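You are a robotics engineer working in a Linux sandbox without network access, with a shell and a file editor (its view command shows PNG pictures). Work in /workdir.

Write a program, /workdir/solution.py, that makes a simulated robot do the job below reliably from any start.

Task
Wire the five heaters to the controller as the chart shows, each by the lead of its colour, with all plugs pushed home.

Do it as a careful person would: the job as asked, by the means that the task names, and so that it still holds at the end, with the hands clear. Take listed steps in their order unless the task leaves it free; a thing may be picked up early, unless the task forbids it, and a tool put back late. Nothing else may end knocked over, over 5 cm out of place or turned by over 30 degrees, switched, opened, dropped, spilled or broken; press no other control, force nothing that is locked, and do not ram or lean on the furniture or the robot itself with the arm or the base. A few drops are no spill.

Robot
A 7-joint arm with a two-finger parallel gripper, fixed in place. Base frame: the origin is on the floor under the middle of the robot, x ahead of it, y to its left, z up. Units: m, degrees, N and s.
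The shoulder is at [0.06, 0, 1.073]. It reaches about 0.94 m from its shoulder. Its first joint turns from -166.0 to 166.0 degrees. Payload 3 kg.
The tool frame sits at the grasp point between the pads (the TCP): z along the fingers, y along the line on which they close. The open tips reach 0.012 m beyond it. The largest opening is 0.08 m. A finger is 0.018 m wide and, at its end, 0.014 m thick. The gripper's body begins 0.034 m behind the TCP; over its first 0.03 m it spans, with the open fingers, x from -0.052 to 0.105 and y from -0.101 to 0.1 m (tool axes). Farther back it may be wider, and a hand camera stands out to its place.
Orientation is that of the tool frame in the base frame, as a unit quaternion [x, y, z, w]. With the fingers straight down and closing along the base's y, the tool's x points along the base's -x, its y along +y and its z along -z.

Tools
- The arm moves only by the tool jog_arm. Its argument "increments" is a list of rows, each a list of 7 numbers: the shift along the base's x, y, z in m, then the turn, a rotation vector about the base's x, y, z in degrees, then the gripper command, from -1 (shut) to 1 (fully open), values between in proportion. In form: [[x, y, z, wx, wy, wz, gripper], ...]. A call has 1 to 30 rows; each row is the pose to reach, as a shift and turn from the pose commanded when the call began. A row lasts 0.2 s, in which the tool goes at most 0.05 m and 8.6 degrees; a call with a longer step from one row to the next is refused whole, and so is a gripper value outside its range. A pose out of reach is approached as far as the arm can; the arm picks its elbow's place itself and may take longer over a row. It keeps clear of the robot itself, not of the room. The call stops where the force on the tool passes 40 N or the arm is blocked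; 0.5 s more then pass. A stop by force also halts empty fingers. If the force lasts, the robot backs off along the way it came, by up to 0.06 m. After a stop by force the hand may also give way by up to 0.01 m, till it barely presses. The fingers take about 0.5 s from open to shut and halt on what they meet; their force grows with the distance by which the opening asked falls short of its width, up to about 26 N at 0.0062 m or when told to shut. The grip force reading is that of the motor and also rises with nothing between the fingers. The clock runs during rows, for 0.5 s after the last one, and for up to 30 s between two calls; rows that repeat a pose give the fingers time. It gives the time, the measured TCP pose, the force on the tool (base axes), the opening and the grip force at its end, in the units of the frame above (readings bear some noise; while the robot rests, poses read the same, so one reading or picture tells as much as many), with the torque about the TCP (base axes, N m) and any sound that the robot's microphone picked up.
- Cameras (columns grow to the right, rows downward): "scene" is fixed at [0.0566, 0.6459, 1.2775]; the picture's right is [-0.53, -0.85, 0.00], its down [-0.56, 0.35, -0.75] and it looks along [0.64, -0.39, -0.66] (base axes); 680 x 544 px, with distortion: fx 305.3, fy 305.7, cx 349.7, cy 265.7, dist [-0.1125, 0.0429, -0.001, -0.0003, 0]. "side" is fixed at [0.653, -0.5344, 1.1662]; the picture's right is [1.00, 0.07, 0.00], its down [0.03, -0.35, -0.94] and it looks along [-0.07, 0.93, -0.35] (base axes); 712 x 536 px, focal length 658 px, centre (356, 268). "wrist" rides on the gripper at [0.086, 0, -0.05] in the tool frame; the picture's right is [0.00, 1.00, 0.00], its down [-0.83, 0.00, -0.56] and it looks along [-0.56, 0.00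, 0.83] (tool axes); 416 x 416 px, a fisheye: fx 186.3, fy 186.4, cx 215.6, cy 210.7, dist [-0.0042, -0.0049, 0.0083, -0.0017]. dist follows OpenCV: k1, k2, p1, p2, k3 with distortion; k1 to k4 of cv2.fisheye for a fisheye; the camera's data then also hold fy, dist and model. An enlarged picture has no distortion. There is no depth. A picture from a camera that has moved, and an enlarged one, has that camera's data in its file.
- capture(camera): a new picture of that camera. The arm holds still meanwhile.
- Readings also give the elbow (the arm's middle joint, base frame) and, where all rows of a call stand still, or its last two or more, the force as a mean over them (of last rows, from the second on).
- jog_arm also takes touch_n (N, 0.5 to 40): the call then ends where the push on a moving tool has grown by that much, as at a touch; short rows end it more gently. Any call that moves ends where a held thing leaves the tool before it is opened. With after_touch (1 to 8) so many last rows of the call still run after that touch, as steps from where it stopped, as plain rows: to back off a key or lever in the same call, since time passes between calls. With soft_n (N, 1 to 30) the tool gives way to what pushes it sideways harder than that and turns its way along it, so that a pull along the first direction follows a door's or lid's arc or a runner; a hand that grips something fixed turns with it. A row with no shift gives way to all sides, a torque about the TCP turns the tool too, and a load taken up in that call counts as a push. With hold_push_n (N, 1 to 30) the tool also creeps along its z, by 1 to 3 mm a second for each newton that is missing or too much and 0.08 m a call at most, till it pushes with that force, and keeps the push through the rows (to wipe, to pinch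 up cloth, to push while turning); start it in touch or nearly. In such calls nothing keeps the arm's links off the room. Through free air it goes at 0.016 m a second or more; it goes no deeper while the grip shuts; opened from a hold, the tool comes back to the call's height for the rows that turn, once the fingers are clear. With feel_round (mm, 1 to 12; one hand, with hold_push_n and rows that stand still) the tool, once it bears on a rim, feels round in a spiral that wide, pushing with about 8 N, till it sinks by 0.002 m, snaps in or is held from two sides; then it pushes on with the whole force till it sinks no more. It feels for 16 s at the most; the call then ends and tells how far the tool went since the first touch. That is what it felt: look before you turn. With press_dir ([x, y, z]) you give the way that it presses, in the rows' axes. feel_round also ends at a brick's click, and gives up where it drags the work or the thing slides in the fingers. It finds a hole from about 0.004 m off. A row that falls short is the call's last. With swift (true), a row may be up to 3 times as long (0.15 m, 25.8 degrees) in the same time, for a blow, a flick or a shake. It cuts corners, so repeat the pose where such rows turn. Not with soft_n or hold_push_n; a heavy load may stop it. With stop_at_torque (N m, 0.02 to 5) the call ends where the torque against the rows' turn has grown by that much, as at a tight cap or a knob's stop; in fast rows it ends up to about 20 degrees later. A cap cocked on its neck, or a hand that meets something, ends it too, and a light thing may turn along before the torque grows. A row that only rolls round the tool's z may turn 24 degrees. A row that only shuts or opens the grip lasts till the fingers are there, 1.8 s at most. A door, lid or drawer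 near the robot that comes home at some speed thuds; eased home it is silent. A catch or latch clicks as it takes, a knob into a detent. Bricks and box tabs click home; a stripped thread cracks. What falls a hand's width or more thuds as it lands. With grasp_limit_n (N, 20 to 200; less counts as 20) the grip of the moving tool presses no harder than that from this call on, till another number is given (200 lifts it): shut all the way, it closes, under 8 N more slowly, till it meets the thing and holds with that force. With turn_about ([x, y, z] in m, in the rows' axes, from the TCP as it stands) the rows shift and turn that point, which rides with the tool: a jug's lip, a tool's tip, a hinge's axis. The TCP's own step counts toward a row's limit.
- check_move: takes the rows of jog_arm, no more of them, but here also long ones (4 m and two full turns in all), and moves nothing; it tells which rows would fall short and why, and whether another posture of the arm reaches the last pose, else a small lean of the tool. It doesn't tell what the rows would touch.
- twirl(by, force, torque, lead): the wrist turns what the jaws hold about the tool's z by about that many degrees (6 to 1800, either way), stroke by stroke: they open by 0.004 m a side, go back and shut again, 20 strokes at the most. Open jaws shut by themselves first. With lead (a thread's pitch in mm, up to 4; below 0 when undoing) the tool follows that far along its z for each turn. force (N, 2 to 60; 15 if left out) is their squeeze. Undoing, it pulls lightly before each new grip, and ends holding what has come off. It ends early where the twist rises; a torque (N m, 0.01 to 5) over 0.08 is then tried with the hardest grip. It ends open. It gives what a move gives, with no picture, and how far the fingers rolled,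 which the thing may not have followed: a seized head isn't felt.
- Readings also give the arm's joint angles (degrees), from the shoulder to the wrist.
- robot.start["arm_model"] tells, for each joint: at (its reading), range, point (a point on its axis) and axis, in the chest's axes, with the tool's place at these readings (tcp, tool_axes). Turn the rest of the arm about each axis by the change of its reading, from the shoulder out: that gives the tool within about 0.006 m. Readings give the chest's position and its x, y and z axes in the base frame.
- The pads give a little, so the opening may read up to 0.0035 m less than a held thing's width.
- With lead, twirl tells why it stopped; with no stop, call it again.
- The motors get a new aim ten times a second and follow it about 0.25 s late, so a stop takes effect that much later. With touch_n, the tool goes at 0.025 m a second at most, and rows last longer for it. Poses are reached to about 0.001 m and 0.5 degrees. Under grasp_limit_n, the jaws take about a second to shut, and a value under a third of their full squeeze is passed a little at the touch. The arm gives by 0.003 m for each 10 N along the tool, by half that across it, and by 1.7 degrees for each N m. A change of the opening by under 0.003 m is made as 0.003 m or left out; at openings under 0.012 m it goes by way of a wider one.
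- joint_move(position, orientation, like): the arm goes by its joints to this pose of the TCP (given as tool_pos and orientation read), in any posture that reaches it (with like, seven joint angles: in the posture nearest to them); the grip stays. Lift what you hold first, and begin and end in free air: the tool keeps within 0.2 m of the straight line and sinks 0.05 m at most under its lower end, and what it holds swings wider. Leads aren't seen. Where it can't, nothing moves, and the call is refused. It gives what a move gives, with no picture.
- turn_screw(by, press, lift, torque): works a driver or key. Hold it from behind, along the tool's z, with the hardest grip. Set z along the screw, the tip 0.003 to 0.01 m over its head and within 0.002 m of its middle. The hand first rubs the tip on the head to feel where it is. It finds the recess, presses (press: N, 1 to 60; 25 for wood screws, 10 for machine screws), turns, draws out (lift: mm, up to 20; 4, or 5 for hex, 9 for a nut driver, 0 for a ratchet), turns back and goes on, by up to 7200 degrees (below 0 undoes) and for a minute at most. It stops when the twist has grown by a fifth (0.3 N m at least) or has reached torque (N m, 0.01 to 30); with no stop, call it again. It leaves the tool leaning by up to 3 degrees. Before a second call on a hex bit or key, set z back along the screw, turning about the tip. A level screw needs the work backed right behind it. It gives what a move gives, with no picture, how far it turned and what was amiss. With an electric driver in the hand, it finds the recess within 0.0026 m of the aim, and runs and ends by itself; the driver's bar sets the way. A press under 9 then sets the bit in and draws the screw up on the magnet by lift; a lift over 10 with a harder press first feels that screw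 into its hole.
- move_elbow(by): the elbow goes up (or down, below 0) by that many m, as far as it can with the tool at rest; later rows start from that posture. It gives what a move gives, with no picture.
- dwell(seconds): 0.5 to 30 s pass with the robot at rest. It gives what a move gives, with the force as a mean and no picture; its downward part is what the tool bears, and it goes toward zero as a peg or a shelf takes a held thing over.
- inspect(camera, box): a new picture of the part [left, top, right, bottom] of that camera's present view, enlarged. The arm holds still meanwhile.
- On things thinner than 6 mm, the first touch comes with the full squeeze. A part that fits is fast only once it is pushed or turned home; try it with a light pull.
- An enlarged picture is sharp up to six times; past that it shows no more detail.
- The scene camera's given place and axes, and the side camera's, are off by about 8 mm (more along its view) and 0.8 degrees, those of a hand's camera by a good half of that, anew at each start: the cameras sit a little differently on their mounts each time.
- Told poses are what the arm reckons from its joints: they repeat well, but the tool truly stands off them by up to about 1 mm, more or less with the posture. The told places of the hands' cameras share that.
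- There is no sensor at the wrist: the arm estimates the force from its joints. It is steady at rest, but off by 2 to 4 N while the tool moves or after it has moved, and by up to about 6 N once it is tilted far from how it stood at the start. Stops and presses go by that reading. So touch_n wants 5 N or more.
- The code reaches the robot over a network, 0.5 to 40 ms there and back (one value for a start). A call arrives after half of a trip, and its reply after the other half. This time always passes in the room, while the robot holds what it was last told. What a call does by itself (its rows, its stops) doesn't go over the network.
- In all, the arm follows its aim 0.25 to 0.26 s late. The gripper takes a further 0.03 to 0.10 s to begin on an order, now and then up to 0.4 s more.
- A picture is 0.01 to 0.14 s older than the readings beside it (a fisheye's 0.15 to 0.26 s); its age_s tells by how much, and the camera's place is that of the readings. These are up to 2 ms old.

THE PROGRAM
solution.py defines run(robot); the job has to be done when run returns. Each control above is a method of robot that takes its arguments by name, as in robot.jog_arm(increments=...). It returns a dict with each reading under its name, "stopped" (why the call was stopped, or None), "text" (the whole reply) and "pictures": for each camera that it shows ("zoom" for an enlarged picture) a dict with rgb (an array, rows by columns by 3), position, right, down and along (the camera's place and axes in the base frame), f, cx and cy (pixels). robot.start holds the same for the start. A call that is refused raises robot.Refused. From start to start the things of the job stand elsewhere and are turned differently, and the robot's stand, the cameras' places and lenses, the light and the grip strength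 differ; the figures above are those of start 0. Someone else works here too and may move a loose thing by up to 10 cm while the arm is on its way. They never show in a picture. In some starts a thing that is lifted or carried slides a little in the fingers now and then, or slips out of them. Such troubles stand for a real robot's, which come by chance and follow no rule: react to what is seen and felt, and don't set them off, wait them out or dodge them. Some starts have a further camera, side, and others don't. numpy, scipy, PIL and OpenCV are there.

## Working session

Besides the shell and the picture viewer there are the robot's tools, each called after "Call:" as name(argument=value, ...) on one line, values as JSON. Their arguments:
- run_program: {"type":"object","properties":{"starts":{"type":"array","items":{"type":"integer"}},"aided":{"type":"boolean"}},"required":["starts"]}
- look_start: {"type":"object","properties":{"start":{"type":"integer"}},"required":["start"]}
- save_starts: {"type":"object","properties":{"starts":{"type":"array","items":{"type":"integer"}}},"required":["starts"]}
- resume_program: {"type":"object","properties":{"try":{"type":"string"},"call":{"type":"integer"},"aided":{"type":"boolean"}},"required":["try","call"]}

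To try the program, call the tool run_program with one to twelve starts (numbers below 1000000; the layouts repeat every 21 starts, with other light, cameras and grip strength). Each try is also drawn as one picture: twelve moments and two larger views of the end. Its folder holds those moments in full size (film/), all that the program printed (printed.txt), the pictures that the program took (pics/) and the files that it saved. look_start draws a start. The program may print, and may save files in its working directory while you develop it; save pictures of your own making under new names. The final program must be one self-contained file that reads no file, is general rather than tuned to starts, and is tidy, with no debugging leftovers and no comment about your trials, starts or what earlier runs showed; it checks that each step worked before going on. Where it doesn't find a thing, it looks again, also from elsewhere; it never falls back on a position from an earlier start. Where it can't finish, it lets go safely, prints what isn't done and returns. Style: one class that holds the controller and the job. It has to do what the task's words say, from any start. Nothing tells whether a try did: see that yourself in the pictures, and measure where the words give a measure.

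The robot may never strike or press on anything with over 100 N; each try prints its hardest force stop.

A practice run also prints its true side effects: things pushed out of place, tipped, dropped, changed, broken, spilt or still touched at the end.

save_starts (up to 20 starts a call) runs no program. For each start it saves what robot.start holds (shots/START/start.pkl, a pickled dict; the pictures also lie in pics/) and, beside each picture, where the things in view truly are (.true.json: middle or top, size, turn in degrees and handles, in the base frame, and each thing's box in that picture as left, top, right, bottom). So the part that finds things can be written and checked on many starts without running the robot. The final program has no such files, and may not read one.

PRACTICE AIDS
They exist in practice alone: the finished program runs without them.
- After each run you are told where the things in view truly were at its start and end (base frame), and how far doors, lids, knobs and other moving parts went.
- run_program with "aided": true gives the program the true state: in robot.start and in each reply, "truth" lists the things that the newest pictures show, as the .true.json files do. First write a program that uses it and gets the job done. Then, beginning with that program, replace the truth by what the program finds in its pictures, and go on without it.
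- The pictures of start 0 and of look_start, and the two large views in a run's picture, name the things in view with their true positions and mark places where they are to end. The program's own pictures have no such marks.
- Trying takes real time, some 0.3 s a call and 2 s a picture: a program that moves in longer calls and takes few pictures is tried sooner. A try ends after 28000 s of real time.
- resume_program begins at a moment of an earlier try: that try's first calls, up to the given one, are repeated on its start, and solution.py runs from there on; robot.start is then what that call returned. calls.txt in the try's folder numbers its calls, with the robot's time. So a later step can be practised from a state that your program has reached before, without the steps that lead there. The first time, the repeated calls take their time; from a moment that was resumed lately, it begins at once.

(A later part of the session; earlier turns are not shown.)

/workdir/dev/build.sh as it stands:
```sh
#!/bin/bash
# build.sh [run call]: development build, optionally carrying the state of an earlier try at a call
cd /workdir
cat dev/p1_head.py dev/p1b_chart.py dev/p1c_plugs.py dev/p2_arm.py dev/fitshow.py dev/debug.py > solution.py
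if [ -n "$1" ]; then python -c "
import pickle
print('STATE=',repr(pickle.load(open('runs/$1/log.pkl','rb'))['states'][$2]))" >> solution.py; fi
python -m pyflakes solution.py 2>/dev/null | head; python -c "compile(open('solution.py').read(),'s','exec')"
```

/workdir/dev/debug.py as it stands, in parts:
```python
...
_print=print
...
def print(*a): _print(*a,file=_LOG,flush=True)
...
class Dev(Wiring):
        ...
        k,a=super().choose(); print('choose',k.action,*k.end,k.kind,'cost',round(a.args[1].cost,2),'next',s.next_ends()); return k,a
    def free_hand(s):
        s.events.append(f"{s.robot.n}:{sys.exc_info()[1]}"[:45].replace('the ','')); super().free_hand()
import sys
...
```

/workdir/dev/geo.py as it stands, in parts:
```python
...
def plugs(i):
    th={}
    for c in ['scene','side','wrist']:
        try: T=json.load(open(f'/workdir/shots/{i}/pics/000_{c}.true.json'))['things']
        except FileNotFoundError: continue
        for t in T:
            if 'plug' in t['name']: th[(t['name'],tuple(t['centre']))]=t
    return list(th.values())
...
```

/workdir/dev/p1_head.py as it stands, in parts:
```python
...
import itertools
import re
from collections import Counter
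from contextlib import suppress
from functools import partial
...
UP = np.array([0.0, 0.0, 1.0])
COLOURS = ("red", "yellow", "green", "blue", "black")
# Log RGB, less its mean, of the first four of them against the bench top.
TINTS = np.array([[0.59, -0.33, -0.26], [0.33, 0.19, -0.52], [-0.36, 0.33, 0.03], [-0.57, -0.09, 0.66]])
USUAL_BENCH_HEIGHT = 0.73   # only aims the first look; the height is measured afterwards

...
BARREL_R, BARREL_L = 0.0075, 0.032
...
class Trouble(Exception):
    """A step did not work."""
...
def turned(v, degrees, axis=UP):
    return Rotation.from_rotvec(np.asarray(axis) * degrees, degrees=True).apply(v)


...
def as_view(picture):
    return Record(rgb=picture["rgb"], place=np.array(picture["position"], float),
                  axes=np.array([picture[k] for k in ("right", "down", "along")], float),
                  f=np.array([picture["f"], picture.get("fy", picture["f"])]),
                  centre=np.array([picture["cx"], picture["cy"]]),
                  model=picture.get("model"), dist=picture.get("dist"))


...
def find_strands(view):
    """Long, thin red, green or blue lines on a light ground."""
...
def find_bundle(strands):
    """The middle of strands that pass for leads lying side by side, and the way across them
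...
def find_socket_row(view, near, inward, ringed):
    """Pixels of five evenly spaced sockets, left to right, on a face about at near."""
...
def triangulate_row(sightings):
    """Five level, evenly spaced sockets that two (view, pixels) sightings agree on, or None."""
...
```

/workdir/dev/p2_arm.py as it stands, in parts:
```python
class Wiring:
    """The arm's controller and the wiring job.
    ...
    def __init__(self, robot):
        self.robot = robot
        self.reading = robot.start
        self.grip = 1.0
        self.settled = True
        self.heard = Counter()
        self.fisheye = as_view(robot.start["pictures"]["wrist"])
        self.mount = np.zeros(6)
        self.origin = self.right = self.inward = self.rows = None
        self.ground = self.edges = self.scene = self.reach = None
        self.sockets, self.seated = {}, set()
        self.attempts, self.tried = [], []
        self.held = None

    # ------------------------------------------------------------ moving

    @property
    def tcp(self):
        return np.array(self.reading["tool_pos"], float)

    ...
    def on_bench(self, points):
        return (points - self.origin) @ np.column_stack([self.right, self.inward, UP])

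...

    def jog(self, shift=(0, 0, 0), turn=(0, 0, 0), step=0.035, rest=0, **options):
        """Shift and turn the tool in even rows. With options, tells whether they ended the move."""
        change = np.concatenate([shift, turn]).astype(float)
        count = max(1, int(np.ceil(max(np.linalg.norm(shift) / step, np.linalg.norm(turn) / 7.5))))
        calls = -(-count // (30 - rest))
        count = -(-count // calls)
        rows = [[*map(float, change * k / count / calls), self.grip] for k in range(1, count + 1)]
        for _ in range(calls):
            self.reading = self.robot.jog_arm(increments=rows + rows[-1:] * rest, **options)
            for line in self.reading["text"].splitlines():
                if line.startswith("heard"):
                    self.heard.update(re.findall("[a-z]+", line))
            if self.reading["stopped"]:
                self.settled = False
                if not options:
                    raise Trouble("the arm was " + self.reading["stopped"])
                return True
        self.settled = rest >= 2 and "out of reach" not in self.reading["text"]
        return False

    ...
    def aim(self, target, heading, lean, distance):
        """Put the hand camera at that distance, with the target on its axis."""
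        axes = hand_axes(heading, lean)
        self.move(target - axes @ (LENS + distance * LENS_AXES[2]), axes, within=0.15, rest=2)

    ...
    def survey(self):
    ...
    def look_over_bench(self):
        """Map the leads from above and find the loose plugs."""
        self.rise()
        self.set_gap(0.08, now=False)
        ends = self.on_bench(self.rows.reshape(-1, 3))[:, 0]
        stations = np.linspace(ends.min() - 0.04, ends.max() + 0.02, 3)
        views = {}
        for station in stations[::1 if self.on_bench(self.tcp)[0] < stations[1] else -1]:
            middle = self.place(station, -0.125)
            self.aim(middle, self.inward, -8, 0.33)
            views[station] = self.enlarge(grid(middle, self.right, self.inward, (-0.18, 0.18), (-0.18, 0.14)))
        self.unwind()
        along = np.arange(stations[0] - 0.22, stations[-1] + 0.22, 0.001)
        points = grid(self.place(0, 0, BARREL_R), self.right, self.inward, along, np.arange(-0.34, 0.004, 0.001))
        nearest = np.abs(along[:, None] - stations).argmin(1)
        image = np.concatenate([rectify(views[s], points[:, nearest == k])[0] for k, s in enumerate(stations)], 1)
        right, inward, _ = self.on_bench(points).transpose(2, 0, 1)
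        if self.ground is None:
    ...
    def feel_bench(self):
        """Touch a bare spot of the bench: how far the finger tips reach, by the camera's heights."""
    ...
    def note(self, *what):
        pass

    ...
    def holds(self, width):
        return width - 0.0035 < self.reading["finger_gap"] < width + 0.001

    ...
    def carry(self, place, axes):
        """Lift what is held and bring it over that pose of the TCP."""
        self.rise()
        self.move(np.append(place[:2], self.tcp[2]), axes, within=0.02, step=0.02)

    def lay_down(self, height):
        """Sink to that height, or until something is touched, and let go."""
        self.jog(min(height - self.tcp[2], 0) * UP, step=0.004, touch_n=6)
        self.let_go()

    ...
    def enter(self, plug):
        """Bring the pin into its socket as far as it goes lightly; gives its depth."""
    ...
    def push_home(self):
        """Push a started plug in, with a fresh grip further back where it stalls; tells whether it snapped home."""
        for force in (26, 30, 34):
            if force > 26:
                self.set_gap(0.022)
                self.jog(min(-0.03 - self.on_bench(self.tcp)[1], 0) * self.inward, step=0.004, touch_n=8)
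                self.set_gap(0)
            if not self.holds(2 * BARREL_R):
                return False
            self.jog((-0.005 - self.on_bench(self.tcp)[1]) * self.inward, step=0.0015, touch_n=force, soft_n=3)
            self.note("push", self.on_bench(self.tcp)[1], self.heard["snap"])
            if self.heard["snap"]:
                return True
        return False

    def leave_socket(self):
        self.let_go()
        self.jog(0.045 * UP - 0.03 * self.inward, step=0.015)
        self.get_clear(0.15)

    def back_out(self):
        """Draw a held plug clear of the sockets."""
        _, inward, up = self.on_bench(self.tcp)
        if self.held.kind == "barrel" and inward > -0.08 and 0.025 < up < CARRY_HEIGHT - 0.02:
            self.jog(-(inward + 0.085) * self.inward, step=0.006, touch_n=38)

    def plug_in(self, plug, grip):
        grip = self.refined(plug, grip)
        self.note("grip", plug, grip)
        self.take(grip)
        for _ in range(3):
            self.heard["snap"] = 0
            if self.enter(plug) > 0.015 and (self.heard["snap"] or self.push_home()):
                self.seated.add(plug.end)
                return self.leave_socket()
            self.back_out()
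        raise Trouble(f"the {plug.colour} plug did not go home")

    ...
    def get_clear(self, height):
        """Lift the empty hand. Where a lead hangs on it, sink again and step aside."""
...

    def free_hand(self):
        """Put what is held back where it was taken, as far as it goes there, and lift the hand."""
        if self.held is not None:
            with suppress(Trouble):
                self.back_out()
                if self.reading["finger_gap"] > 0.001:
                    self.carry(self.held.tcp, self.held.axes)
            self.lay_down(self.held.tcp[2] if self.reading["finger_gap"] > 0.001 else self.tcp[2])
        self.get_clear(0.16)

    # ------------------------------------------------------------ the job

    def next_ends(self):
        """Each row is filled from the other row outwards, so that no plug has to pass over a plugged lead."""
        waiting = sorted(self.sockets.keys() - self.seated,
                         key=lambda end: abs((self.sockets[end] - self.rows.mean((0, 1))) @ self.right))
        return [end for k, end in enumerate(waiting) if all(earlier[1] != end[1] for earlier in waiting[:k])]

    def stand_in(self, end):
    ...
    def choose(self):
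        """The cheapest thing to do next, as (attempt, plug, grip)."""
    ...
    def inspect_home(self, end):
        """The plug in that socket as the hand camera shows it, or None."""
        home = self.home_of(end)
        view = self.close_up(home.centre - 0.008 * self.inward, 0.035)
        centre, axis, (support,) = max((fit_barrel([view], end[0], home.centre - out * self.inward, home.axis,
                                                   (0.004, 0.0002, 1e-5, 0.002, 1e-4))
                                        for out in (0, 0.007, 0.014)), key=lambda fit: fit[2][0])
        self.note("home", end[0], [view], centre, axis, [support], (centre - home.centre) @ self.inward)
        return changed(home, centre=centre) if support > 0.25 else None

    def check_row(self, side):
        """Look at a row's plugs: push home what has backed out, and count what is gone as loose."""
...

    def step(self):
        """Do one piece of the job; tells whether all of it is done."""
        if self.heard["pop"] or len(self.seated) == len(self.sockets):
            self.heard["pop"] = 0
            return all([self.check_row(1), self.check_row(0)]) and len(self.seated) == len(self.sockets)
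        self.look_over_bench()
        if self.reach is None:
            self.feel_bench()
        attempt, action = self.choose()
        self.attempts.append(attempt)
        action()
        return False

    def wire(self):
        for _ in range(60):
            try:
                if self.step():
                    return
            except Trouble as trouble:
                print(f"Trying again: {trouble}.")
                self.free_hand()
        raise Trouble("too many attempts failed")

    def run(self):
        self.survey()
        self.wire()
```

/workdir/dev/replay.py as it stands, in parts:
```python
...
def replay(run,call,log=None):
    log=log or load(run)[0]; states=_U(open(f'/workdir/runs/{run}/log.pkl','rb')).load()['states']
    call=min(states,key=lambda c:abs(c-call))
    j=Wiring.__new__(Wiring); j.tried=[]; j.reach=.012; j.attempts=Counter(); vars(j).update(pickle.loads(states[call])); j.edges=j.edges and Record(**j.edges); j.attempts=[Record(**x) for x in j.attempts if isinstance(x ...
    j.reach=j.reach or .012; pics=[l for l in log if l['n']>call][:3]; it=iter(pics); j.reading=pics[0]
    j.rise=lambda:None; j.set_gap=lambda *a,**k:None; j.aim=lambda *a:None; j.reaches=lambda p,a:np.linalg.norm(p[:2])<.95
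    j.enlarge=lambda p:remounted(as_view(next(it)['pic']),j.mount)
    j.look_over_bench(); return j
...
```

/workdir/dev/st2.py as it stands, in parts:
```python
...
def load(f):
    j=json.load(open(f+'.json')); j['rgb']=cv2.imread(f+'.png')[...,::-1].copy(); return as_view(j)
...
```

```bash
cd /workdir && python - <<'E'
p='dev/p2_arm.py'; s=open(p).read()
def rep(a,b):
    global s
    assert s.count(a)==1,a
    s=s.replace(a,b)
rep('''        self.attempts, self.tried = [], []
        self.held = None
''','''        self.attempts, self.tried = [], []
        self.setbacks = 0       # failed steps in a row
        self.in_doubt = False   # whether the seated plugs need a look
        self.held = None
''')
rep('''            for line in self.reading["text"].splitlines():
                if line.startswith("heard"):
                    self.heard.update(re.findall("[a-z]+", line))
''','''            self.listen()
''')
rep('''    def jog(self, shift''','''    def listen(self):
        """A plug snaps as it goes home and pops as it is pulled out."""
        sounds = " ".join(line for line in self.reading["text"].splitlines() if line.startswith("heard"))
        self.snapped |= "snap" in sounds
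        self.in_doubt |= "pop" in sounds

    def jog(self, shift''')
rep("        self.heard = Counter()\n","        self.snapped = False\n")
rep('''            self.note("push", self.on_bench(self.tcp)[1], self.heard["snap"])
            if self.heard["snap"]:
''','''            self.note("push", self.on_bench(self.tcp)[1], self.snapped)
            if self.snapped:
''')
rep('''            self.heard["snap"] = 0
            if self.enter(plug) > 0.015 and (self.heard["snap"] or self.push_home()):
                self.seated.add(plug.end)
                return self.leave_socket()
''','''            self.snapped = False
            home = self.enter(plug) > 0.015 and (self.snapped or self.push_home())
            if home or not self.holds(2 * BARREL_R):    # a plug that is lost here may have stayed in the socket
                self.seated.add(plug.end)
                self.in_doubt |= not home
                return self.leave_socket()
''')
rep('''        self.heard["snap"] = 0
        self.push_home()
''','''        self.snapped = False
        self.push_home()
''')
rep("for out in (0, 0.007, 0.014))","for out in (0, 0.007, 0.014, 0.021))")
a=s.index('    def step(self):')
s=s[:a]+'''    def step(self):
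        """Do one piece of the job; tells whether all of it is done."""
        if self.in_doubt or len(self.seated) == len(self.sockets):
            in_order = all([self.check_row(1), self.check_row(0)])
            self.in_doubt = False
            return in_order and len(self.seated) == len(self.sockets)
        self.look_over_bench()
        if self.reach is None:
            self.feel_bench()
        attempt, action = self.choose()
        self.attempts.append(attempt)
        action()
        return False

    def wire(self):
        for _ in range(MOST_STEPS):
            try:
                if self.step():
                    return
                self.setbacks = 0
            except (Trouble, self.robot.Refused) as trouble:
                print(f"Trying again: {trouble}.")
                self.setbacks += 1
                self.free_hand()
        raise Trouble("too many attempts failed")

    def run(self):
        try:
            self.survey()
            self.wire()
            print("All five heaters are wired as the chart shows, with every plug home.")
        except Exception as error:
            loose = [f"{colour} at the {SIDES[side]}" for colour in COLOURS for side in (0, 1)
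                     if (colour, side) not in self.seated]
            print(f"Stopped: {error}. Not plugged in: {', '.join(loose) or 'none, but not all are seen to be home'}.")
        if self.origin is not None:
            self.free_hand(0.22)


def run(robot):
    Wiring(robot).run()
'''
a=s.index('    def free_hand(self):'); b=s.index('    # ------------------------------------------------------------ the job')
s=s[:a]+'''    def free_hand(self, height=0.16):
        """Put what is held back where it was taken, as far as it goes there, and lift the hand."""
        failures = (Trouble, self.robot.Refused)
        if self.held is not None:
            with suppress(*failures):
                self.back_out()
                if self.reading["finger_gap"] > 0.001:
                    self.carry(self.held.tcp, self.held.axes)
            with suppress(*failures):
                self.lay_down(self.held.tcp[2] if self.reading["finger_gap"] > 0.001 else self.tcp[2])
        with suppress(*failures):
            self.get_clear(height)

'''+s[b:]
rep('''        """Map the leads from above and find the loose plugs."""
''','''        """Map the leads from above and find the loose plugs. After setbacks the viewpoints vary."""
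        aside, lean = ((0, -8), (0, -8), (0.04, -18), (-0.04, 0))[self.setbacks % 4]
''')
rep("stations = np.linspace(ends.min() - 0.04, ends.max() + 0.02, 3)","stations = np.linspace(ends.min() - 0.04, ends.max() + 0.02, 3)")
rep("self.aim(middle, self.inward, -8, 0.33)","self.aim(middle, turned(self.inward, aside), lean, 0.33)")
rep("((0, -8), (0, -8), (0.04, -18), (-0.04, 0))","((0, -8), (0, -8), (20, -18), (-20, 0))")
rep("        aside, lean = ((0, -8)","        swing, lean = ((0, -8)")
rep("turned(self.inward, aside), lean, 0.33)","turned(self.inward, swing), lean, 0.33)")
open(p,'w').write(s)
p='dev/p1_head.py'; s=open(p).read()
rep("import re\nfrom collections import Counter\n","")
rep('''# Log RGB''','''SIDES = ("controller", "heaters")
# Log RGB''') if False else None
rep('''USUAL_BENCH_HEIGHT = 0.73''','''SIDES = ("controller", "heaters")
MOST_STEPS = 80
USUAL_BENCH_HEIGHT = 0.73''')
open(p,'w').write(s)
p='dev/debug.py'; s=open(p).read()
rep('''    def free_hand(s):
        s.events.append(f"{s.robot.n}:{sys.exc_info()[1]}"[:45].replace('the ','')); super().free_hand()''','''    def free_hand(s,*a):
        if not a: s.events.append(f"{s.robot.n}:{sys.exc_info()[1]}"[:45].replace('the ',''))
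        super().free_hand(*a)
    def wire(s):
        try: super().wire()
        except Exception: _print(traceback.format_exc()[-400:]); raise''')
open(p,'w').write(s)
E
sed -i 's/j.attempts=Counter(); /j.setbacks=0; /' dev/replay.py; grep -n "heard\|Counter\|re\.find" dev/p*.py dev/debug.py; dev/build.sh
```

```text
dev/p2_arm.py:47:        sounds = " ".join(line for line in self.reading["text"].splitlines() if line.startswith("heard"))
dev/p2_arm_v1.py:15:        self.heard = ""
dev/p2_arm_v1.py:20:        self.sockets, self.seated, self.setbacks = {}, set(), Counter()
dev/p2_arm_v1.py:51:            self.heard += "".join(line for line in self.reading["text"].splitlines() if line.startswith("heard"))
dev/p2_arm_v1.py:472:        self.heard = ""
dev/p2_arm_v1.py:487:            if "snap" not in self.heard and self.holds(2 * BARREL_R):
dev/p2_arm_v1.py:489:                self.note("push", self.depth(tip, socket), self.heard)
dev/p2_arm_v1.py:490:        return "snap" in self.heard
dev/p2_arm_v2.py:15:        self.heard = Counter()
dev/p2_arm_v2.py:21:        self.attempts, self.tried = Counter(), []
dev/p2_arm_v2.py:53:                if line.startswith("heard"):
dev/p2_arm_v2.py:54:                    self.heard.update(re.findall("[a-z]+", line))
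dev/p2_arm_v2.py:516:            if not self.heard["snap"] and self.holds(2 * BARREL_R):
dev/p2_arm_v2.py:518:                self.note("push", self.depth(tip), self.heard["snap"])
dev/p2_arm_v2.py:519:        return self.heard["snap"] > 0
dev/p2_arm_v2.py:536:            self.heard["snap"] = 0
dev/p2_arm_v2.py:552:        self.heard["snap"] = 0
dev/p2_arm_v2.py:660:        if self.heard["pop"] or len(self.seated) == len(self.sockets):
dev/p2_arm_v2.py:661:            self.heard["pop"] = 0
dev/p2_arm_v3.py:15:        self.heard = Counter()
dev/p2_arm_v3.py:53:                if line.startswith("heard"):
dev/p2_arm_v3.py:54:                    self.heard.update(re.findall("[a-z]+", line))
dev/p2_arm_v3.py:572:            self.note("push", self.on_bench(self.tcp)[1], self.heard["snap"])
dev/p2_arm_v3.py:573:            if self.heard["snap"]:
dev/p2_arm_v3.py:592:            self.heard["snap"] = 0
dev/p2_arm_v3.py:593:            if self.enter(plug) > 0.015 and (self.heard["snap"] or self.push_home()):
dev/p2_arm_v3.py:607:        self.heard["snap"] = 0
dev/p2_arm_v3.py:720:        if self.heard["pop"] or len(self.seated) == len(self.sockets):
dev/p2_arm_v3.py:721:            self.heard["pop"] = 0
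```

Call:
run_program(starts=[61,50,57,56,51,60,47,55])

```text
start 61: the program ran to its end; ended at 144 s after 114 calls; force stops 0; side effects: none; picture: runs/027_start61/film.png
truly, at the start (base frame, m): red lead middle [0.468, 0.388, 0.733]; red plug middle [0.239, 0.572, 0.737], turned -129.0 degrees; red plug middle [0.697, 0.203, 0.737], turned 49.0 degrees; yellow lead middle [0.542, 0.269, 0.733]; yellow plug middle [0.334, 0.476, 0.737], turned -137.0 degrees; yellow plug middle [0.75, 0.061, 0.737], turned -151.0 degrees; blue lead middle [0.552, 0.157, 0.733]; blue plug middle [0.351, 0.371, 0.737], turned 44.0 degrees; blue plug middle [0.754, -0.058, 0.737], turned 46.0 degrees; green lead middle [0.568, 0.34, 0.733]; green plug middle [0.341, 0.528, 0.737], turned 49.0 degrees; green plug middle [0.791, 0.15, 0.737], turned -134.0 degrees; black lead middle [0.64, 0.287, 0.733]; black plug middle [0.442, 0.504, 0.737], turned -138.0 degrees; black plug middle [0.841, 0.073, 0.737], turned 44.0 degrees; scrap tray middle [0.035, 0.611, 0.745], turned -45.0 degrees
truly, at the end (base frame, m): red lead middle [0.468, 0.388, 0.733]; red plug middle [0.239, 0.572, 0.737], turned -129.0 degrees; red plug middle [0.697, 0.203, 0.737], turned 49.0 degrees; yellow lead middle [0.542, 0.269, 0.733]; yellow plug middle [0.334, 0.476, 0.737], turned -137.0 degrees; yellow plug middle [0.75, 0.061, 0.737], turned -151.0 degrees; blue lead middle [0.552, 0.157, 0.733]; blue plug middle [0.351, 0.371, 0.737], turned 44.0 degrees; blue plug middle [0.754, -0.058, 0.737], turned 46.0 degrees; green lead middle [0.568, 0.34, 0.733]; green plug middle [0.341, 0.528, 0.737], turned 49.0 degrees; green plug middle [0.791, 0.15, 0.737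], turned -134.0 degrees; black lead middle [0.64, 0.287, 0.733]; black plug middle [0.442, 0.504, 0.737], turned -138.0 degrees; black plug middle [0.841, 0.073, 0.737], turned 44.0 degrees
real 123 cpu 20 seated 0 []

start 50: the program ran to its end; ended at 740 s after 422 calls; force stops 1, the hardest at 40 N; side effects: none; picture: runs/027_start50/film.png
truly, at the start (base frame, m): red lead middle [0.68, 0.206, 0.733]; red plug middle [0.494, 0.435, 0.737], turned -141.0 degrees; red plug middle [0.871, -0.017, 0.737], turned 40.0 degrees; yellow lead middle [0.519, 0.339, 0.733]; yellow plug middle [0.344, 0.574, 0.737], turned -144.0 degrees; yellow plug middle [0.695, 0.103, 0.737], turned 64.0 degrees; blue lead middle [0.432, 0.257, 0.733]; blue plug middle [0.239, 0.478, 0.737], turned 42.0 degrees; blue plug middle [0.625, 0.036, 0.737], turned -139.0 degrees; green lead middle [0.569, 0.318, 0.733]; green plug middle [0.341, 0.503, 0.737], turned 50.0 degrees; green plug middle [0.789, 0.124, 0.737], turned -134.0 degrees; black lead middle [0.472, 0.215, 0.733]; black plug middle [0.249, 0.402, 0.737], turned -134.0 degrees; black plug middle [0.702, 0.034, 0.737], turned 51.0 degrees; scrap tray middle [0.071, 0.576, 0.745], turned -45.0 degrees
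truly, at the end (base frame, m): red lead middle [0.511, 0.279, 0.744]; red plug middle [0.443, 0.506, 0.766], turned -45.0 degrees; red plug middle [0.706, 0.242, 0.76], turned 136.0 degrees; yellow lead middle [0.527, 0.265, 0.74]; yellow plug middle [0.478, 0.471, 0.766], turned -42.0 degrees; yellow plug middle [0.747, 0.201, 0.76], turned 139.0 degrees; blue lead middle [0.484, 0.25, 0.743]; blue plug middle [0.513, 0.436, 0.766], turned -44.0 degrees; blue plug middle [0.665, 0.283, 0.76], turned -49.0 degrees; green lead middle [0.597, 0.201, 0.743]; green plug middle [0.549, 0.4, 0.766], turned -45.0 degrees; green plug middle [0.829, 0.119, 0.76], turned -45.0 degrees; black lead middle [0.575, 0.176, 0.743]; black plug middle [0.584, 0.365, 0.766], turned -38.0 degrees; black plug middle [0.788, 0.16, 0.76], turned -45.0 degrees
real 714 cpu 44 seated 10 ['137:L-gre0', '186:L-red0', '264:L-yel0', '342:L-gre1']

start 57: the program ran to its end; ended at 756 s after 441 calls; force stops 0; side effects: none; picture: runs/027_start57/film.png
truly, at the start (base frame, m): red lead middle [0.443, 0.457, 0.733]; red plug middle [0.272, 0.696, 0.737], turned -144.0 degrees; red plug middle [0.616, 0.22, 0.737], turned 36.0 degrees; yellow lead middle [0.552, 0.481, 0.733]; yellow plug middle [0.346, 0.69, 0.737], turned -135.0 degrees; yellow plug middle [0.721, 0.248, 0.738], turned 4.0 degrees; blue lead middle [0.509, 0.257, 0.733]; blue plug middle [0.303, 0.467, 0.737], turned 46.0 degrees; blue plug middle [0.714, 0.047, 0.737], turned 47.0 degrees; green lead middle [0.665, 0.385, 0.733]; green plug middle [0.476, 0.607, 0.737], turned 41.0 degrees; green plug middle [0.855, 0.164, 0.737], turned -140.0 degrees; black lead middle [0.607, 0.336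, 0.733]; black plug middle [0.456, 0.581, 0.741], turned 36.0 degrees; black plug middle [0.811, 0.124, 0.737], turned -134.0 degrees
truly, at the end (base frame, m): red lead middle [0.482, 0.432, 0.741]; red plug middle [0.443, 0.648, 0.766], turned 117.0 degrees; red plug middle [0.706, 0.384, 0.76], turned 135.0 degrees; yellow lead middle [0.522, 0.424, 0.74]; yellow plug middle [0.478, 0.612, 0.766], turned -45.0 degrees; yellow plug middle [0.747, 0.343, 0.76], turned -45.0 degrees; blue lead middle [0.486, 0.39, 0.742]; blue plug middle [0.513, 0.577, 0.766], turned -45.0 degrees; blue plug middle [0.665, 0.425, 0.76], turned -49.0 degrees; green lead middle [0.607, 0.33, 0.741]; green plug middle [0.549, 0.542, 0.766], turned -44.0 degrees; green plug middle [0.83, 0.261, 0.76], turned -43.0 degrees; black lead middle [0.587, 0.333, 0.743]; black plug middle [0.584, 0.506, 0.766], turned -44.0 degrees; black plug middle [0.788, 0.302, 0.76], turned -46.0 degrees
real 718 cpu 47 seated 10 ['108:L-bla0', '156:L-gre0', '234:L-yel1', '312:L-yel0', '390:L-gre1']

start 56: the program ran to its end; ended at 702 s after 416 calls; force stops 0; side effects: none; picture: runs/027_start56/film.png
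truly, at the start (base frame, m): red lead middle [0.509, 0.176, 0.733]; red plug middle [0.304, 0.386, 0.737], turned -136.0 degrees; red plug middle [0.717, -0.032, 0.737], turned 45.0 degrees; yellow lead middle [0.623, 0.281, 0.733]; yellow plug middle [0.402, 0.474, 0.737], turned -135.0 degrees; yellow plug middle [0.846, 0.089, 0.737], turned -140.0 degrees; blue lead middle [0.565, 0.07, 0.733]; blue plug middle [0.348, 0.268, 0.737], turned 49.0 degrees; blue plug middle [0.782, -0.129, 0.737], turned 50.0 degrees; green lead middle [0.721, 0.157, 0.733]; green plug middle [0.52, 0.372, 0.742], turned 58.0 degrees; green plug middle [0.926, -0.053, 0.737], turned -137.0 degrees; black lead middle [0.677, 0.112, 0.733]; black plug middle [0.462, 0.313, 0.737], turned -133.0 degrees; black plug middle [0.894, -0.087, 0.737], turned 48.0 degrees
truly, at the end (base frame, m): red lead middle [0.556, 0.216, 0.742]; red plug middle [0.513, 0.436, 0.766], turned -40.0 degrees; red plug middle [0.777, 0.172, 0.76], turned 137.0 degrees; yellow lead middle [0.599, 0.193, 0.741]; yellow plug middle [0.549, 0.4, 0.766], turned -42.0 degrees; yellow plug middle [0.818, 0.131, 0.76], turned -45.0 degrees; blue lead middle [0.556, 0.178, 0.743]; blue plug middle [0.584, 0.365, 0.766], turned -44.0 degrees; blue plug middle [0.736, 0.213, 0.76], turned -47.0 degrees; green lead middle [0.676, 0.121, 0.74]; green plug middle [0.619, 0.33, 0.766], turned -45.0 degrees; green plug middle [0.9, 0.049, 0.76], turned -44.0 degrees; black lead middle [0.657, 0.092, 0.742]; black plug middle [0.655, 0.294, 0.766], turned 134.0 degrees; black plug middle [0.859, 0.09, 0.76], turned -40.0 degrees
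real 663 cpu 40 seated 10 ['142:L-gre0', '277:L-yel1', '365:L-gre1']

start 51: the program ran to its end; ended at 692 s after 402 calls; force stops 0; side effects: none; picture: runs/027_start51/film.png
truly, at the start (base frame, m): red lead middle [0.483, 0.422, 0.735]; red plug middle [0.244, 0.592, 0.737], turned -124.0 degrees; red plug middle [0.731, 0.267, 0.737], turned 58.0 degrees; yellow lead middle [0.526, 0.384, 0.733]; yellow plug middle [0.32, 0.591, 0.737], turned -126.0 degrees; yellow plug middle [0.721, 0.166, 0.737], turned 44.0 degrees; blue lead middle [0.437, 0.267, 0.733]; blue plug middle [0.223, 0.466, 0.737], turned 49.0 degrees; blue plug middle [0.601, 0.032, 0.737], turned -160.0 degrees; green lead middle [0.649, 0.305, 0.733]; green plug middle [0.448, 0.519, 0.737], turned 43.0 degrees; green plug middle [0.846, 0.088, 0.737], turned -138.0 degrees; black lead middle [0.532, 0.233, 0.733]; black plug middle [0.34, 0.455, 0.737], turned -140.0 degrees; black plug middle [0.726, 0.011, 0.737], turned 41.0 degrees
truly, at the end (base frame, m): red lead middle [0.48, 0.365, 0.742]; red plug middle [0.443, 0.577, 0.766], turned -44.0 degrees; red plug middle [0.706, 0.313, 0.76], turned -47.0 degrees; yellow lead middle [0.524, 0.332, 0.741]; yellow plug middle [0.478, 0.542, 0.766], turned -30.0 degrees; yellow plug middle [0.747, 0.272, 0.76], turned -42.0 degrees; blue lead middle [0.485, 0.319, 0.743]; blue plug middle [0.513, 0.506, 0.766], turned -45.0 degrees; blue plug middle [0.665, 0.354, 0.76], turned -46.0 degrees; green lead middle [0.632, 0.272, 0.74]; green plug middle [0.549, 0.471, 0.766], turned -45.0 degrees; green plug middle [0.83, 0.19, 0.76], turned -45.0 degrees; black lead middle [0.578, 0.246, 0.744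]; black plug middle [0.584, 0.436, 0.766], turned 134.0 degrees; black plug middle [0.788, 0.231, 0.76], turned -44.0 degrees
real 675 cpu 41 seated 10 ['108:L-red1', '157:L-gre0', '293:L-yel1']

start 60: the program ran to its end; ended at 749 s after 433 calls; force stops 0; side effects: none; picture: runs/027_start60/film.png
truly, at the start (base frame, m): red lead middle [0.502, 0.184, 0.733]; red plug middle [0.269, 0.354, 0.737], turned 48.0 degrees; red plug middle [0.706, -0.017, 0.737], turned -137.0 degrees; yellow lead middle [0.576, 0.251, 0.733]; yellow plug middle [0.34, 0.42, 0.737], turned -132.0 degrees; yellow plug middle [0.826, 0.106, 0.737], turned -121.0 degrees; blue lead middle [0.58, 0.089, 0.733]; blue plug middle [0.375, 0.291, 0.737], turned -124.0 degrees; blue plug middle [0.789, -0.114, 0.737], turned 47.0 degrees; green lead middle [0.702, 0.155, 0.733]; green plug middle [0.536, 0.394, 0.737], turned 39.0 degrees; green plug middle [0.893, -0.064, 0.737], turned -137.0 degrees; black lead middle [0.607, 0.211, 0.733]; black plug middle [0.433, 0.445, 0.737], turned -131.0 degrees; black plug middle [0.783, -0.024, 0.737], turned 37.0 degrees
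truly, at the end (base frame, m): red lead middle [0.559, 0.214, 0.745]; red plug middle [0.513, 0.436, 0.766], turned -45.0 degrees; red plug middle [0.777, 0.172, 0.76], turned -46.0 degrees; yellow lead middle [0.603, 0.225, 0.742]; yellow plug middle [0.549, 0.4, 0.766], turned -41.0 degrees; yellow plug middle [0.818, 0.131, 0.76], turned -44.0 degrees; blue lead middle [0.61, 0.164, 0.744]; blue plug middle [0.584, 0.365, 0.766], turned -45.0 degrees; blue plug middle [0.736, 0.213, 0.76], turned 140.0 degrees; green lead middle [0.679, 0.115, 0.743]; green plug middle [0.619, 0.329, 0.766], turned -45.0 degrees; green plug middle [0.9, 0.049, 0.76], turned -45.0 degrees; black lead middle [0.643, 0.144, 0.743]; black plug middle [0.655, 0.294, 0.766], turned 38.0 degrees; black plug middle [0.859, 0.09, 0.76], turned -45.0 degrees
real 754 cpu 43 seated 10 ['113:L-bla0', '161:L-gre0', '301:L-yel1', '383:L-gre1']

start 47: the program ran to its end; ended at 722 s after 406 calls; force stops 0; side effects: none; picture: runs/027_start47/film.png
truly, at the start (base frame, m): red lead middle [0.433, 0.299, 0.733]; red plug middle [0.234, 0.515, 0.737], turned -138.0 degrees; red plug middle [0.635, 0.085, 0.737], turned 43.0 degrees; yellow lead middle [0.516, 0.291, 0.733]; yellow plug middle [0.306, 0.497, 0.737], turned -136.0 degrees; yellow plug middle [0.726, 0.085, 0.737], turned 100.0 degrees; blue lead middle [0.494, 0.179, 0.733]; blue plug middle [0.263, 0.359, 0.737], turned 51.0 degrees; blue plug middle [0.714, -0.011, 0.737], turned -134.0 degrees; green lead middle [0.606, 0.321, 0.733]; green plug middle [0.396, 0.526, 0.737], turned 46.0 degrees; green plug middle [0.814, 0.113, 0.737], turned -135.0 degrees; black lead middle [0.405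, 0.258, 0.733]; black plug middle [0.208, 0.475, 0.737], turned -137.0 degrees; black plug middle [0.612, 0.053, 0.737], turned 56.0 degrees
truly, at the end (base frame, m): red lead middle [0.454, 0.318, 0.745]; red plug middle [0.407, 0.541, 0.766], turned -35.0 degrees; red plug middle [0.671, 0.278, 0.76], turned 135.0 degrees; yellow lead middle [0.512, 0.281, 0.74]; yellow plug middle [0.443, 0.506, 0.766], turned 135.0 degrees; yellow plug middle [0.712, 0.237, 0.76], turned -45.0 degrees; blue lead middle [0.497, 0.268, 0.746]; blue plug middle [0.478, 0.471, 0.766], turned -45.0 degrees; blue plug middle [0.63, 0.319, 0.76], turned -46.0 degrees; green lead middle [0.563, 0.232, 0.745]; green plug middle [0.513, 0.436, 0.766], turned -45.0 degrees; green plug middle [0.794, 0.155, 0.76], turned -44.0 degrees; black lead middle [0.534, 0.243, 0.746]; black plug middle [0.549, 0.4, 0.766], turned -43.0 degrees; black plug middle [0.753, 0.196, 0.76], turned -45.0 degrees
real 765 cpu 41 seated 10 ['88:black plug sits askew in fingers', '161:L-gre0', '355:L-gre1']

start 55: the program ran to its end; ended at 1249 s after 740 calls; force stops 0; side effects: none; picture: runs/027_start55/film.png
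truly, at the start (base frame, m): red lead middle [0.445, 0.382, 0.733]; red plug middle [0.238, 0.592, 0.737], turned -136.0 degrees; red plug middle [0.653, 0.175, 0.737], turned 45.0 degrees; yellow lead middle [0.612, 0.407, 0.733]; yellow plug middle [0.382, 0.584, 0.737], turned -137.0 degrees; yellow plug middle [0.846, 0.235, 0.737], turned 42.0 degrees; blue lead middle [0.493, 0.275, 0.733]; blue plug middle [0.282, 0.481, 0.737], turned 47.0 degrees; blue plug middle [0.703, 0.07, 0.737], turned 48.0 degrees; green lead middle [0.605, 0.398, 0.733]; green plug middle [0.408, 0.611, 0.737], turned 50.0 degrees; green plug middle [0.816, 0.201, 0.737], turned -123.0 degrees; black lead middle [0.705, 0.357, 0.733]; black plug middle [0.493, 0.557, 0.737], turned -134.0 degrees; black plug middle [0.897, 0.138, 0.737], turned 42.0 degrees; blue sample cup middle [0.889, -0.066, 0.758], turned -45.0 degrees
truly, at the end (base frame, m): red lead middle [0.48, 0.434, 0.744]; red plug middle [0.443, 0.648, 0.766], turned -34.0 degrees; red plug middle [0.706, 0.383, 0.76], turned 176.0 degrees; yellow lead middle [0.541, 0.386, 0.741]; yellow plug middle [0.478, 0.612, 0.766], turned -44.0 degrees; yellow plug middle [0.747, 0.343, 0.76], turned 136.0 degrees; blue lead middle [0.475, 0.4, 0.744]; blue plug middle [0.513, 0.577, 0.766], turned -44.0 degrees; blue plug middle [0.665, 0.425, 0.76], turned -49.0 degrees; green lead middle [0.601, 0.333, 0.751]; green plug middle [0.548, 0.541, 0.766], turned -44.0 degrees; green plug middle [0.829, 0.261, 0.76], turned 133.0 degrees; black lead middle [0.627, 0.337, 0.742]; black plug middle [0.584, 0.506, 0.766], turned 134.0 degrees; black plug middle [0.788, 0.302, 0.76], turned -46.0 degrees
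real 1280 cpu 71 seated 10 ['108:L-bla0', '156:L-gre0', '233:L-yel1', '282:L-yel0', '334:there is no grip on black plug', '349:there is no grip on black plug', '401:there is no grip on black plug', '416:L-bla1', '463:C-gre1', '469:fingers did not take hold', '479:C-gre1', '485:fingers did not take hold', '494:C-gre1', '500:lead was caught or lost on way', '513:C-gre1', '520:lead was caught or lost on way', '532:C-gre1', '538:fingers did not take hold', '548:C-gre1', '554:lead was caught or lost on way', '566:C-gre1', '572:lead was caught or lost on way', '587:L-gre1', '596:lead was caught or lost on way', '611:L-gre1', '616:lead was caught or lost on way', '630:L-gre1', '635:lead was caught or lost on way', '648:L-gre1', '653:lead was caught or lost on way', '665:C-gre1', '671:lead was caught or lost on way', '684:C-gre1']
```

```bash
cd /workdir && grep -v '^   #' runs/027_start61/log.txt | cut -c1-200; grep '^   #' runs/027_start61/log.txt | awk '{print $1}' | tr '\n' ' '; cat dev/c2.py | head -30; ls runs/027_start61/pics | grep png | tr '\n' ' '
```

```text
Stopped: the sockets were not found. Not plugged in: red at the controller, red at the heaters, yellow at the controller, yellow at the heaters, green at the controller, green at the heaters, blue at 
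#1 #4 #7 #10 #13 #16 #19 #22 #23 #24 #26 #29 #32 #35 #38 #41 #44 #47 #48 #50 #53 #56 #59 #62 #65 #68 #71 #72 #73 #74 #76 #77 #78 #79 #80 #82 #85 #88 #91 #94 #97 #100 #103 #104 #105 #107 #108 #109 #111 #112 #113 import sys,time; sys.path.insert(0,'/workdir')
for f in ('p1_head','p1b_chart','p1c_plugs'): exec(open(f'/workdir/dev/{f}.py').read())
from dev.lg import *
def test(name,chart,fr,S,right):
    rows=chart_rows(as_view(chart['pic'])); t=time.time()
    for k in (0,1):
        lab=[label_above(fr[k],s,right,k==0) for s in S[k]]
        Lk=np.array([[likeness(x[1+k],l) for l in lab] for x in rows]); srt=np.sort(Lk,1)
        print(name,''.join(x[0][:2] for x in rows),Lk.argmax(1),srt[:,-1].round(2),(srt[:,-1]-srt[:,-2]).round(2),round(time.time()-t,1))
for r in sys.argv[1:]:
    log,st=load(r)
    if r.startswith('005'):
        S=st['S']; pics=[l for l in log if l['tag']==''][-8:]
        test(r,[l for l in log if l['tag']=='chart'][0],[remounted(as_view(pics[k]['pic']),st['mount']) for k in (0,4)],S,level(S[1,4]-S[0,0]))
    else:
        from dev.lg import _U
        states=_U(open(f'runs/{r}/log.pkl','rb')).load()['states']
        L=[l for l in log if l['n']<=min(list(states)+[999])][-3:]
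        test(r,L[2],[remounted(as_view(L[1-k]['pic']),st['mount']) for k in (0,1)],st['rows'],st['right'])
000_scene.png 000_side.png 000_wrist.png 002_zoom.png 003_zoom.png 006_zoom.png 007_zoom.png 009_zoom.png 010_zoom.png 013_zoom.png 014_zoom.png 016_zoom.png 017_zoom.png 020_zoom.png 021_zoom.png 023_zoom.png 024_zoom.png 029_wrist.png 032_zoom.png 033_zoom.png 035_zoom.png 036_zoom.png 039_zoom.png 040_zoom.png 042_zoom.png 043_zoom.png 046_zoom.png 047_zoom.png 049_zoom.png 050_zoom.png 053_zoom.png 054_zoom.png 058_wrist.png 060_zoom.png 061_zoom.png 063_zoom.png 064_zoom.png 067_zoom.png 068_zoom.png 070_zoom.png 071_zoom.png 074_zoom.png 075_zoom.png 077_zoom.png 078_zoom.png 081_zoom.png 082_zoom.png 089_wrist.png 096_wrist.png 099_zoom.png 100_zoom.png 102_zoom.png 103_zoom.png 106_zoom.png 107_zoom.png 109_zoom.png 110_zoom.png 113_zoom.png 114_zoom.png 116_zoom.png 117_zoom.png 120_zoom.png 121_zoom.png 126_wrist.png 130_wrist.png 135_wrist.png 
```

```bash
cd /workdir && cat > dev/sv.py <<'E'
import pickle,sys,json
src=''.join(open('/workdir/dev/'+f).read() for f in('p1_head.py','p1b_chart.py','p1c_plugs.py')); exec(src)
run=sys.argv[1]
def ld(f):
    j=json.load(open(f+'.json')); j['rgb']=cv2.imread(f+'.png')[...,::-1].copy(); return as_view(j)
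import os
b=find_bundle([s for n in('scene','wrist','side') if os.path.exists(f'runs/{run}/pics/000_{n}.png') for s in find_strands(ld(f'runs/{run}/pics/000_{n}'))]); print(b)
log=pickle.load(open(f'runs/{run}/log.pkl','rb'))['log'][:14]
near=b[0]+0.19*b[1]+0.03*UP; ims=[]; seen=([],[])
for e in log:
    p=dict(e['pic']); p['rgb']=cv2.imdecode(p['rgb'],1); v=as_view(p); im=v.rgb[...,::-1].copy()
    for ringed in (0,1):
        px=find_socket_row(v,near,b[1],ringed)
        if px is not None:
            seen[ringed].insert(0,(v,px))
            for q in px: cv2.circle(im,tuple(np.round(q).astype(int)),6,(255,0,255) if ringed else (0,255,0),1)
    ims.append(cv2.rotate(cv2.resize(im,(400,400)),cv2.ROTATE_180))
print([len(s) for s in seen],[triangulate_row(s) for s in seen])
cv2.imwrite('m.jpg',np.vstack([np.hstack(ims[i:i+4]) for i in (0,4)]))
E
python dev/sv.py 027_start61
```

```text
(array([0.47492383, 0.39104753, 0.73      ]), array([0.67923837, 0.73391773, 0.        ]))
[1, 0] [None, None]
```

```bash
cd /workdir && cat dev/sv.py && ls dev && wc -l dev/p*.py
```

```text
import pickle,sys,json
src=''.join(open('/workdir/dev/'+f).read() for f in('p1_head.py','p1b_chart.py','p1c_plugs.py')); exec(src)
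run=sys.argv[1]
def ld(f):
    j=json.load(open(f+'.json')); j['rgb']=cv2.imread(f+'.png')[...,::-1].copy(); return as_view(j)
import os
b=find_bundle([s for n in('scene','wrist','side') if os.path.exists(f'runs/{run}/pics/000_{n}.png') for s in find_strands(ld(f'runs/{run}/pics/000_{n}'))]); print(b)
log=pickle.load(open(f'runs/{run}/log.pkl','rb'))['log'][:14]
near=b[0]+0.19*b[1]+0.03*UP; ims=[]; seen=([],[])
for e in log:
    p=dict(e['pic']); p['rgb']=cv2.imdecode(p['rgb'],1); v=as_view(p); im=v.rgb[...,::-1].copy()
    for ringed in (0,1):
        px=find_socket_row(v,near,b[1],ringed)
        if px is not None:
            seen[ringed].insert(0,(v,px))
            for q in px: cv2.circle(im,tuple(np.round(q).astype(int)),6,(255,0,255) if ringed else (0,255,0),1)
    ims.append(cv2.rotate(cv2.resize(im,(400,400)),cv2.ROTATE_180))
print([len(s) for s in seen],[triangulate_row(s) for s in seen])
cv2.imwrite('m.jpg',np.vstack([np.hstack(ims[i:i+4]) for i in (0,4)]))
ba1.py
base.py
bm.py
brief.sh
build.sh
c1.py
c2.py
cal0.pkl
cl.py
cov.py
debug.py
e1.py
e2.py
ev.py
exp_2.py
exp_3.py
exp_4.py
exp_5.py
exp_lw.py
fitshow.py
geo.py
he.py
hv.py
kin.py
lg.py
lw.py
maps.py
mkheld.py
mkset.py
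mont.py
p1_head.py
p1b_chart.py
p1c_plugs.py
p1c_v2.py
p2_arm.py
p2_arm_v1.py
p2_arm_v2.py
p2_arm_v3.py
r1.py
replay.py
resume.py
s1.py
st.py
st2.py
sv.py
t1.py
t2.py
t3.py
t4.py
t5.py
t6.py
t7.py
x1.py
x2.py
x3.py
x4.py
x5.py
x6.py
x7.py
x8.py
   286 dev/p1_head.py
    84 dev/p1b_chart.py
   196 dev/p1c_plugs.py
   178 dev/p1c_v2.py
   780 dev/p2_arm.py
   589 dev/p2_arm_v1.py
   681 dev/p2_arm_v2.py
   743 dev/p2_arm_v3.py
  3537 total
```

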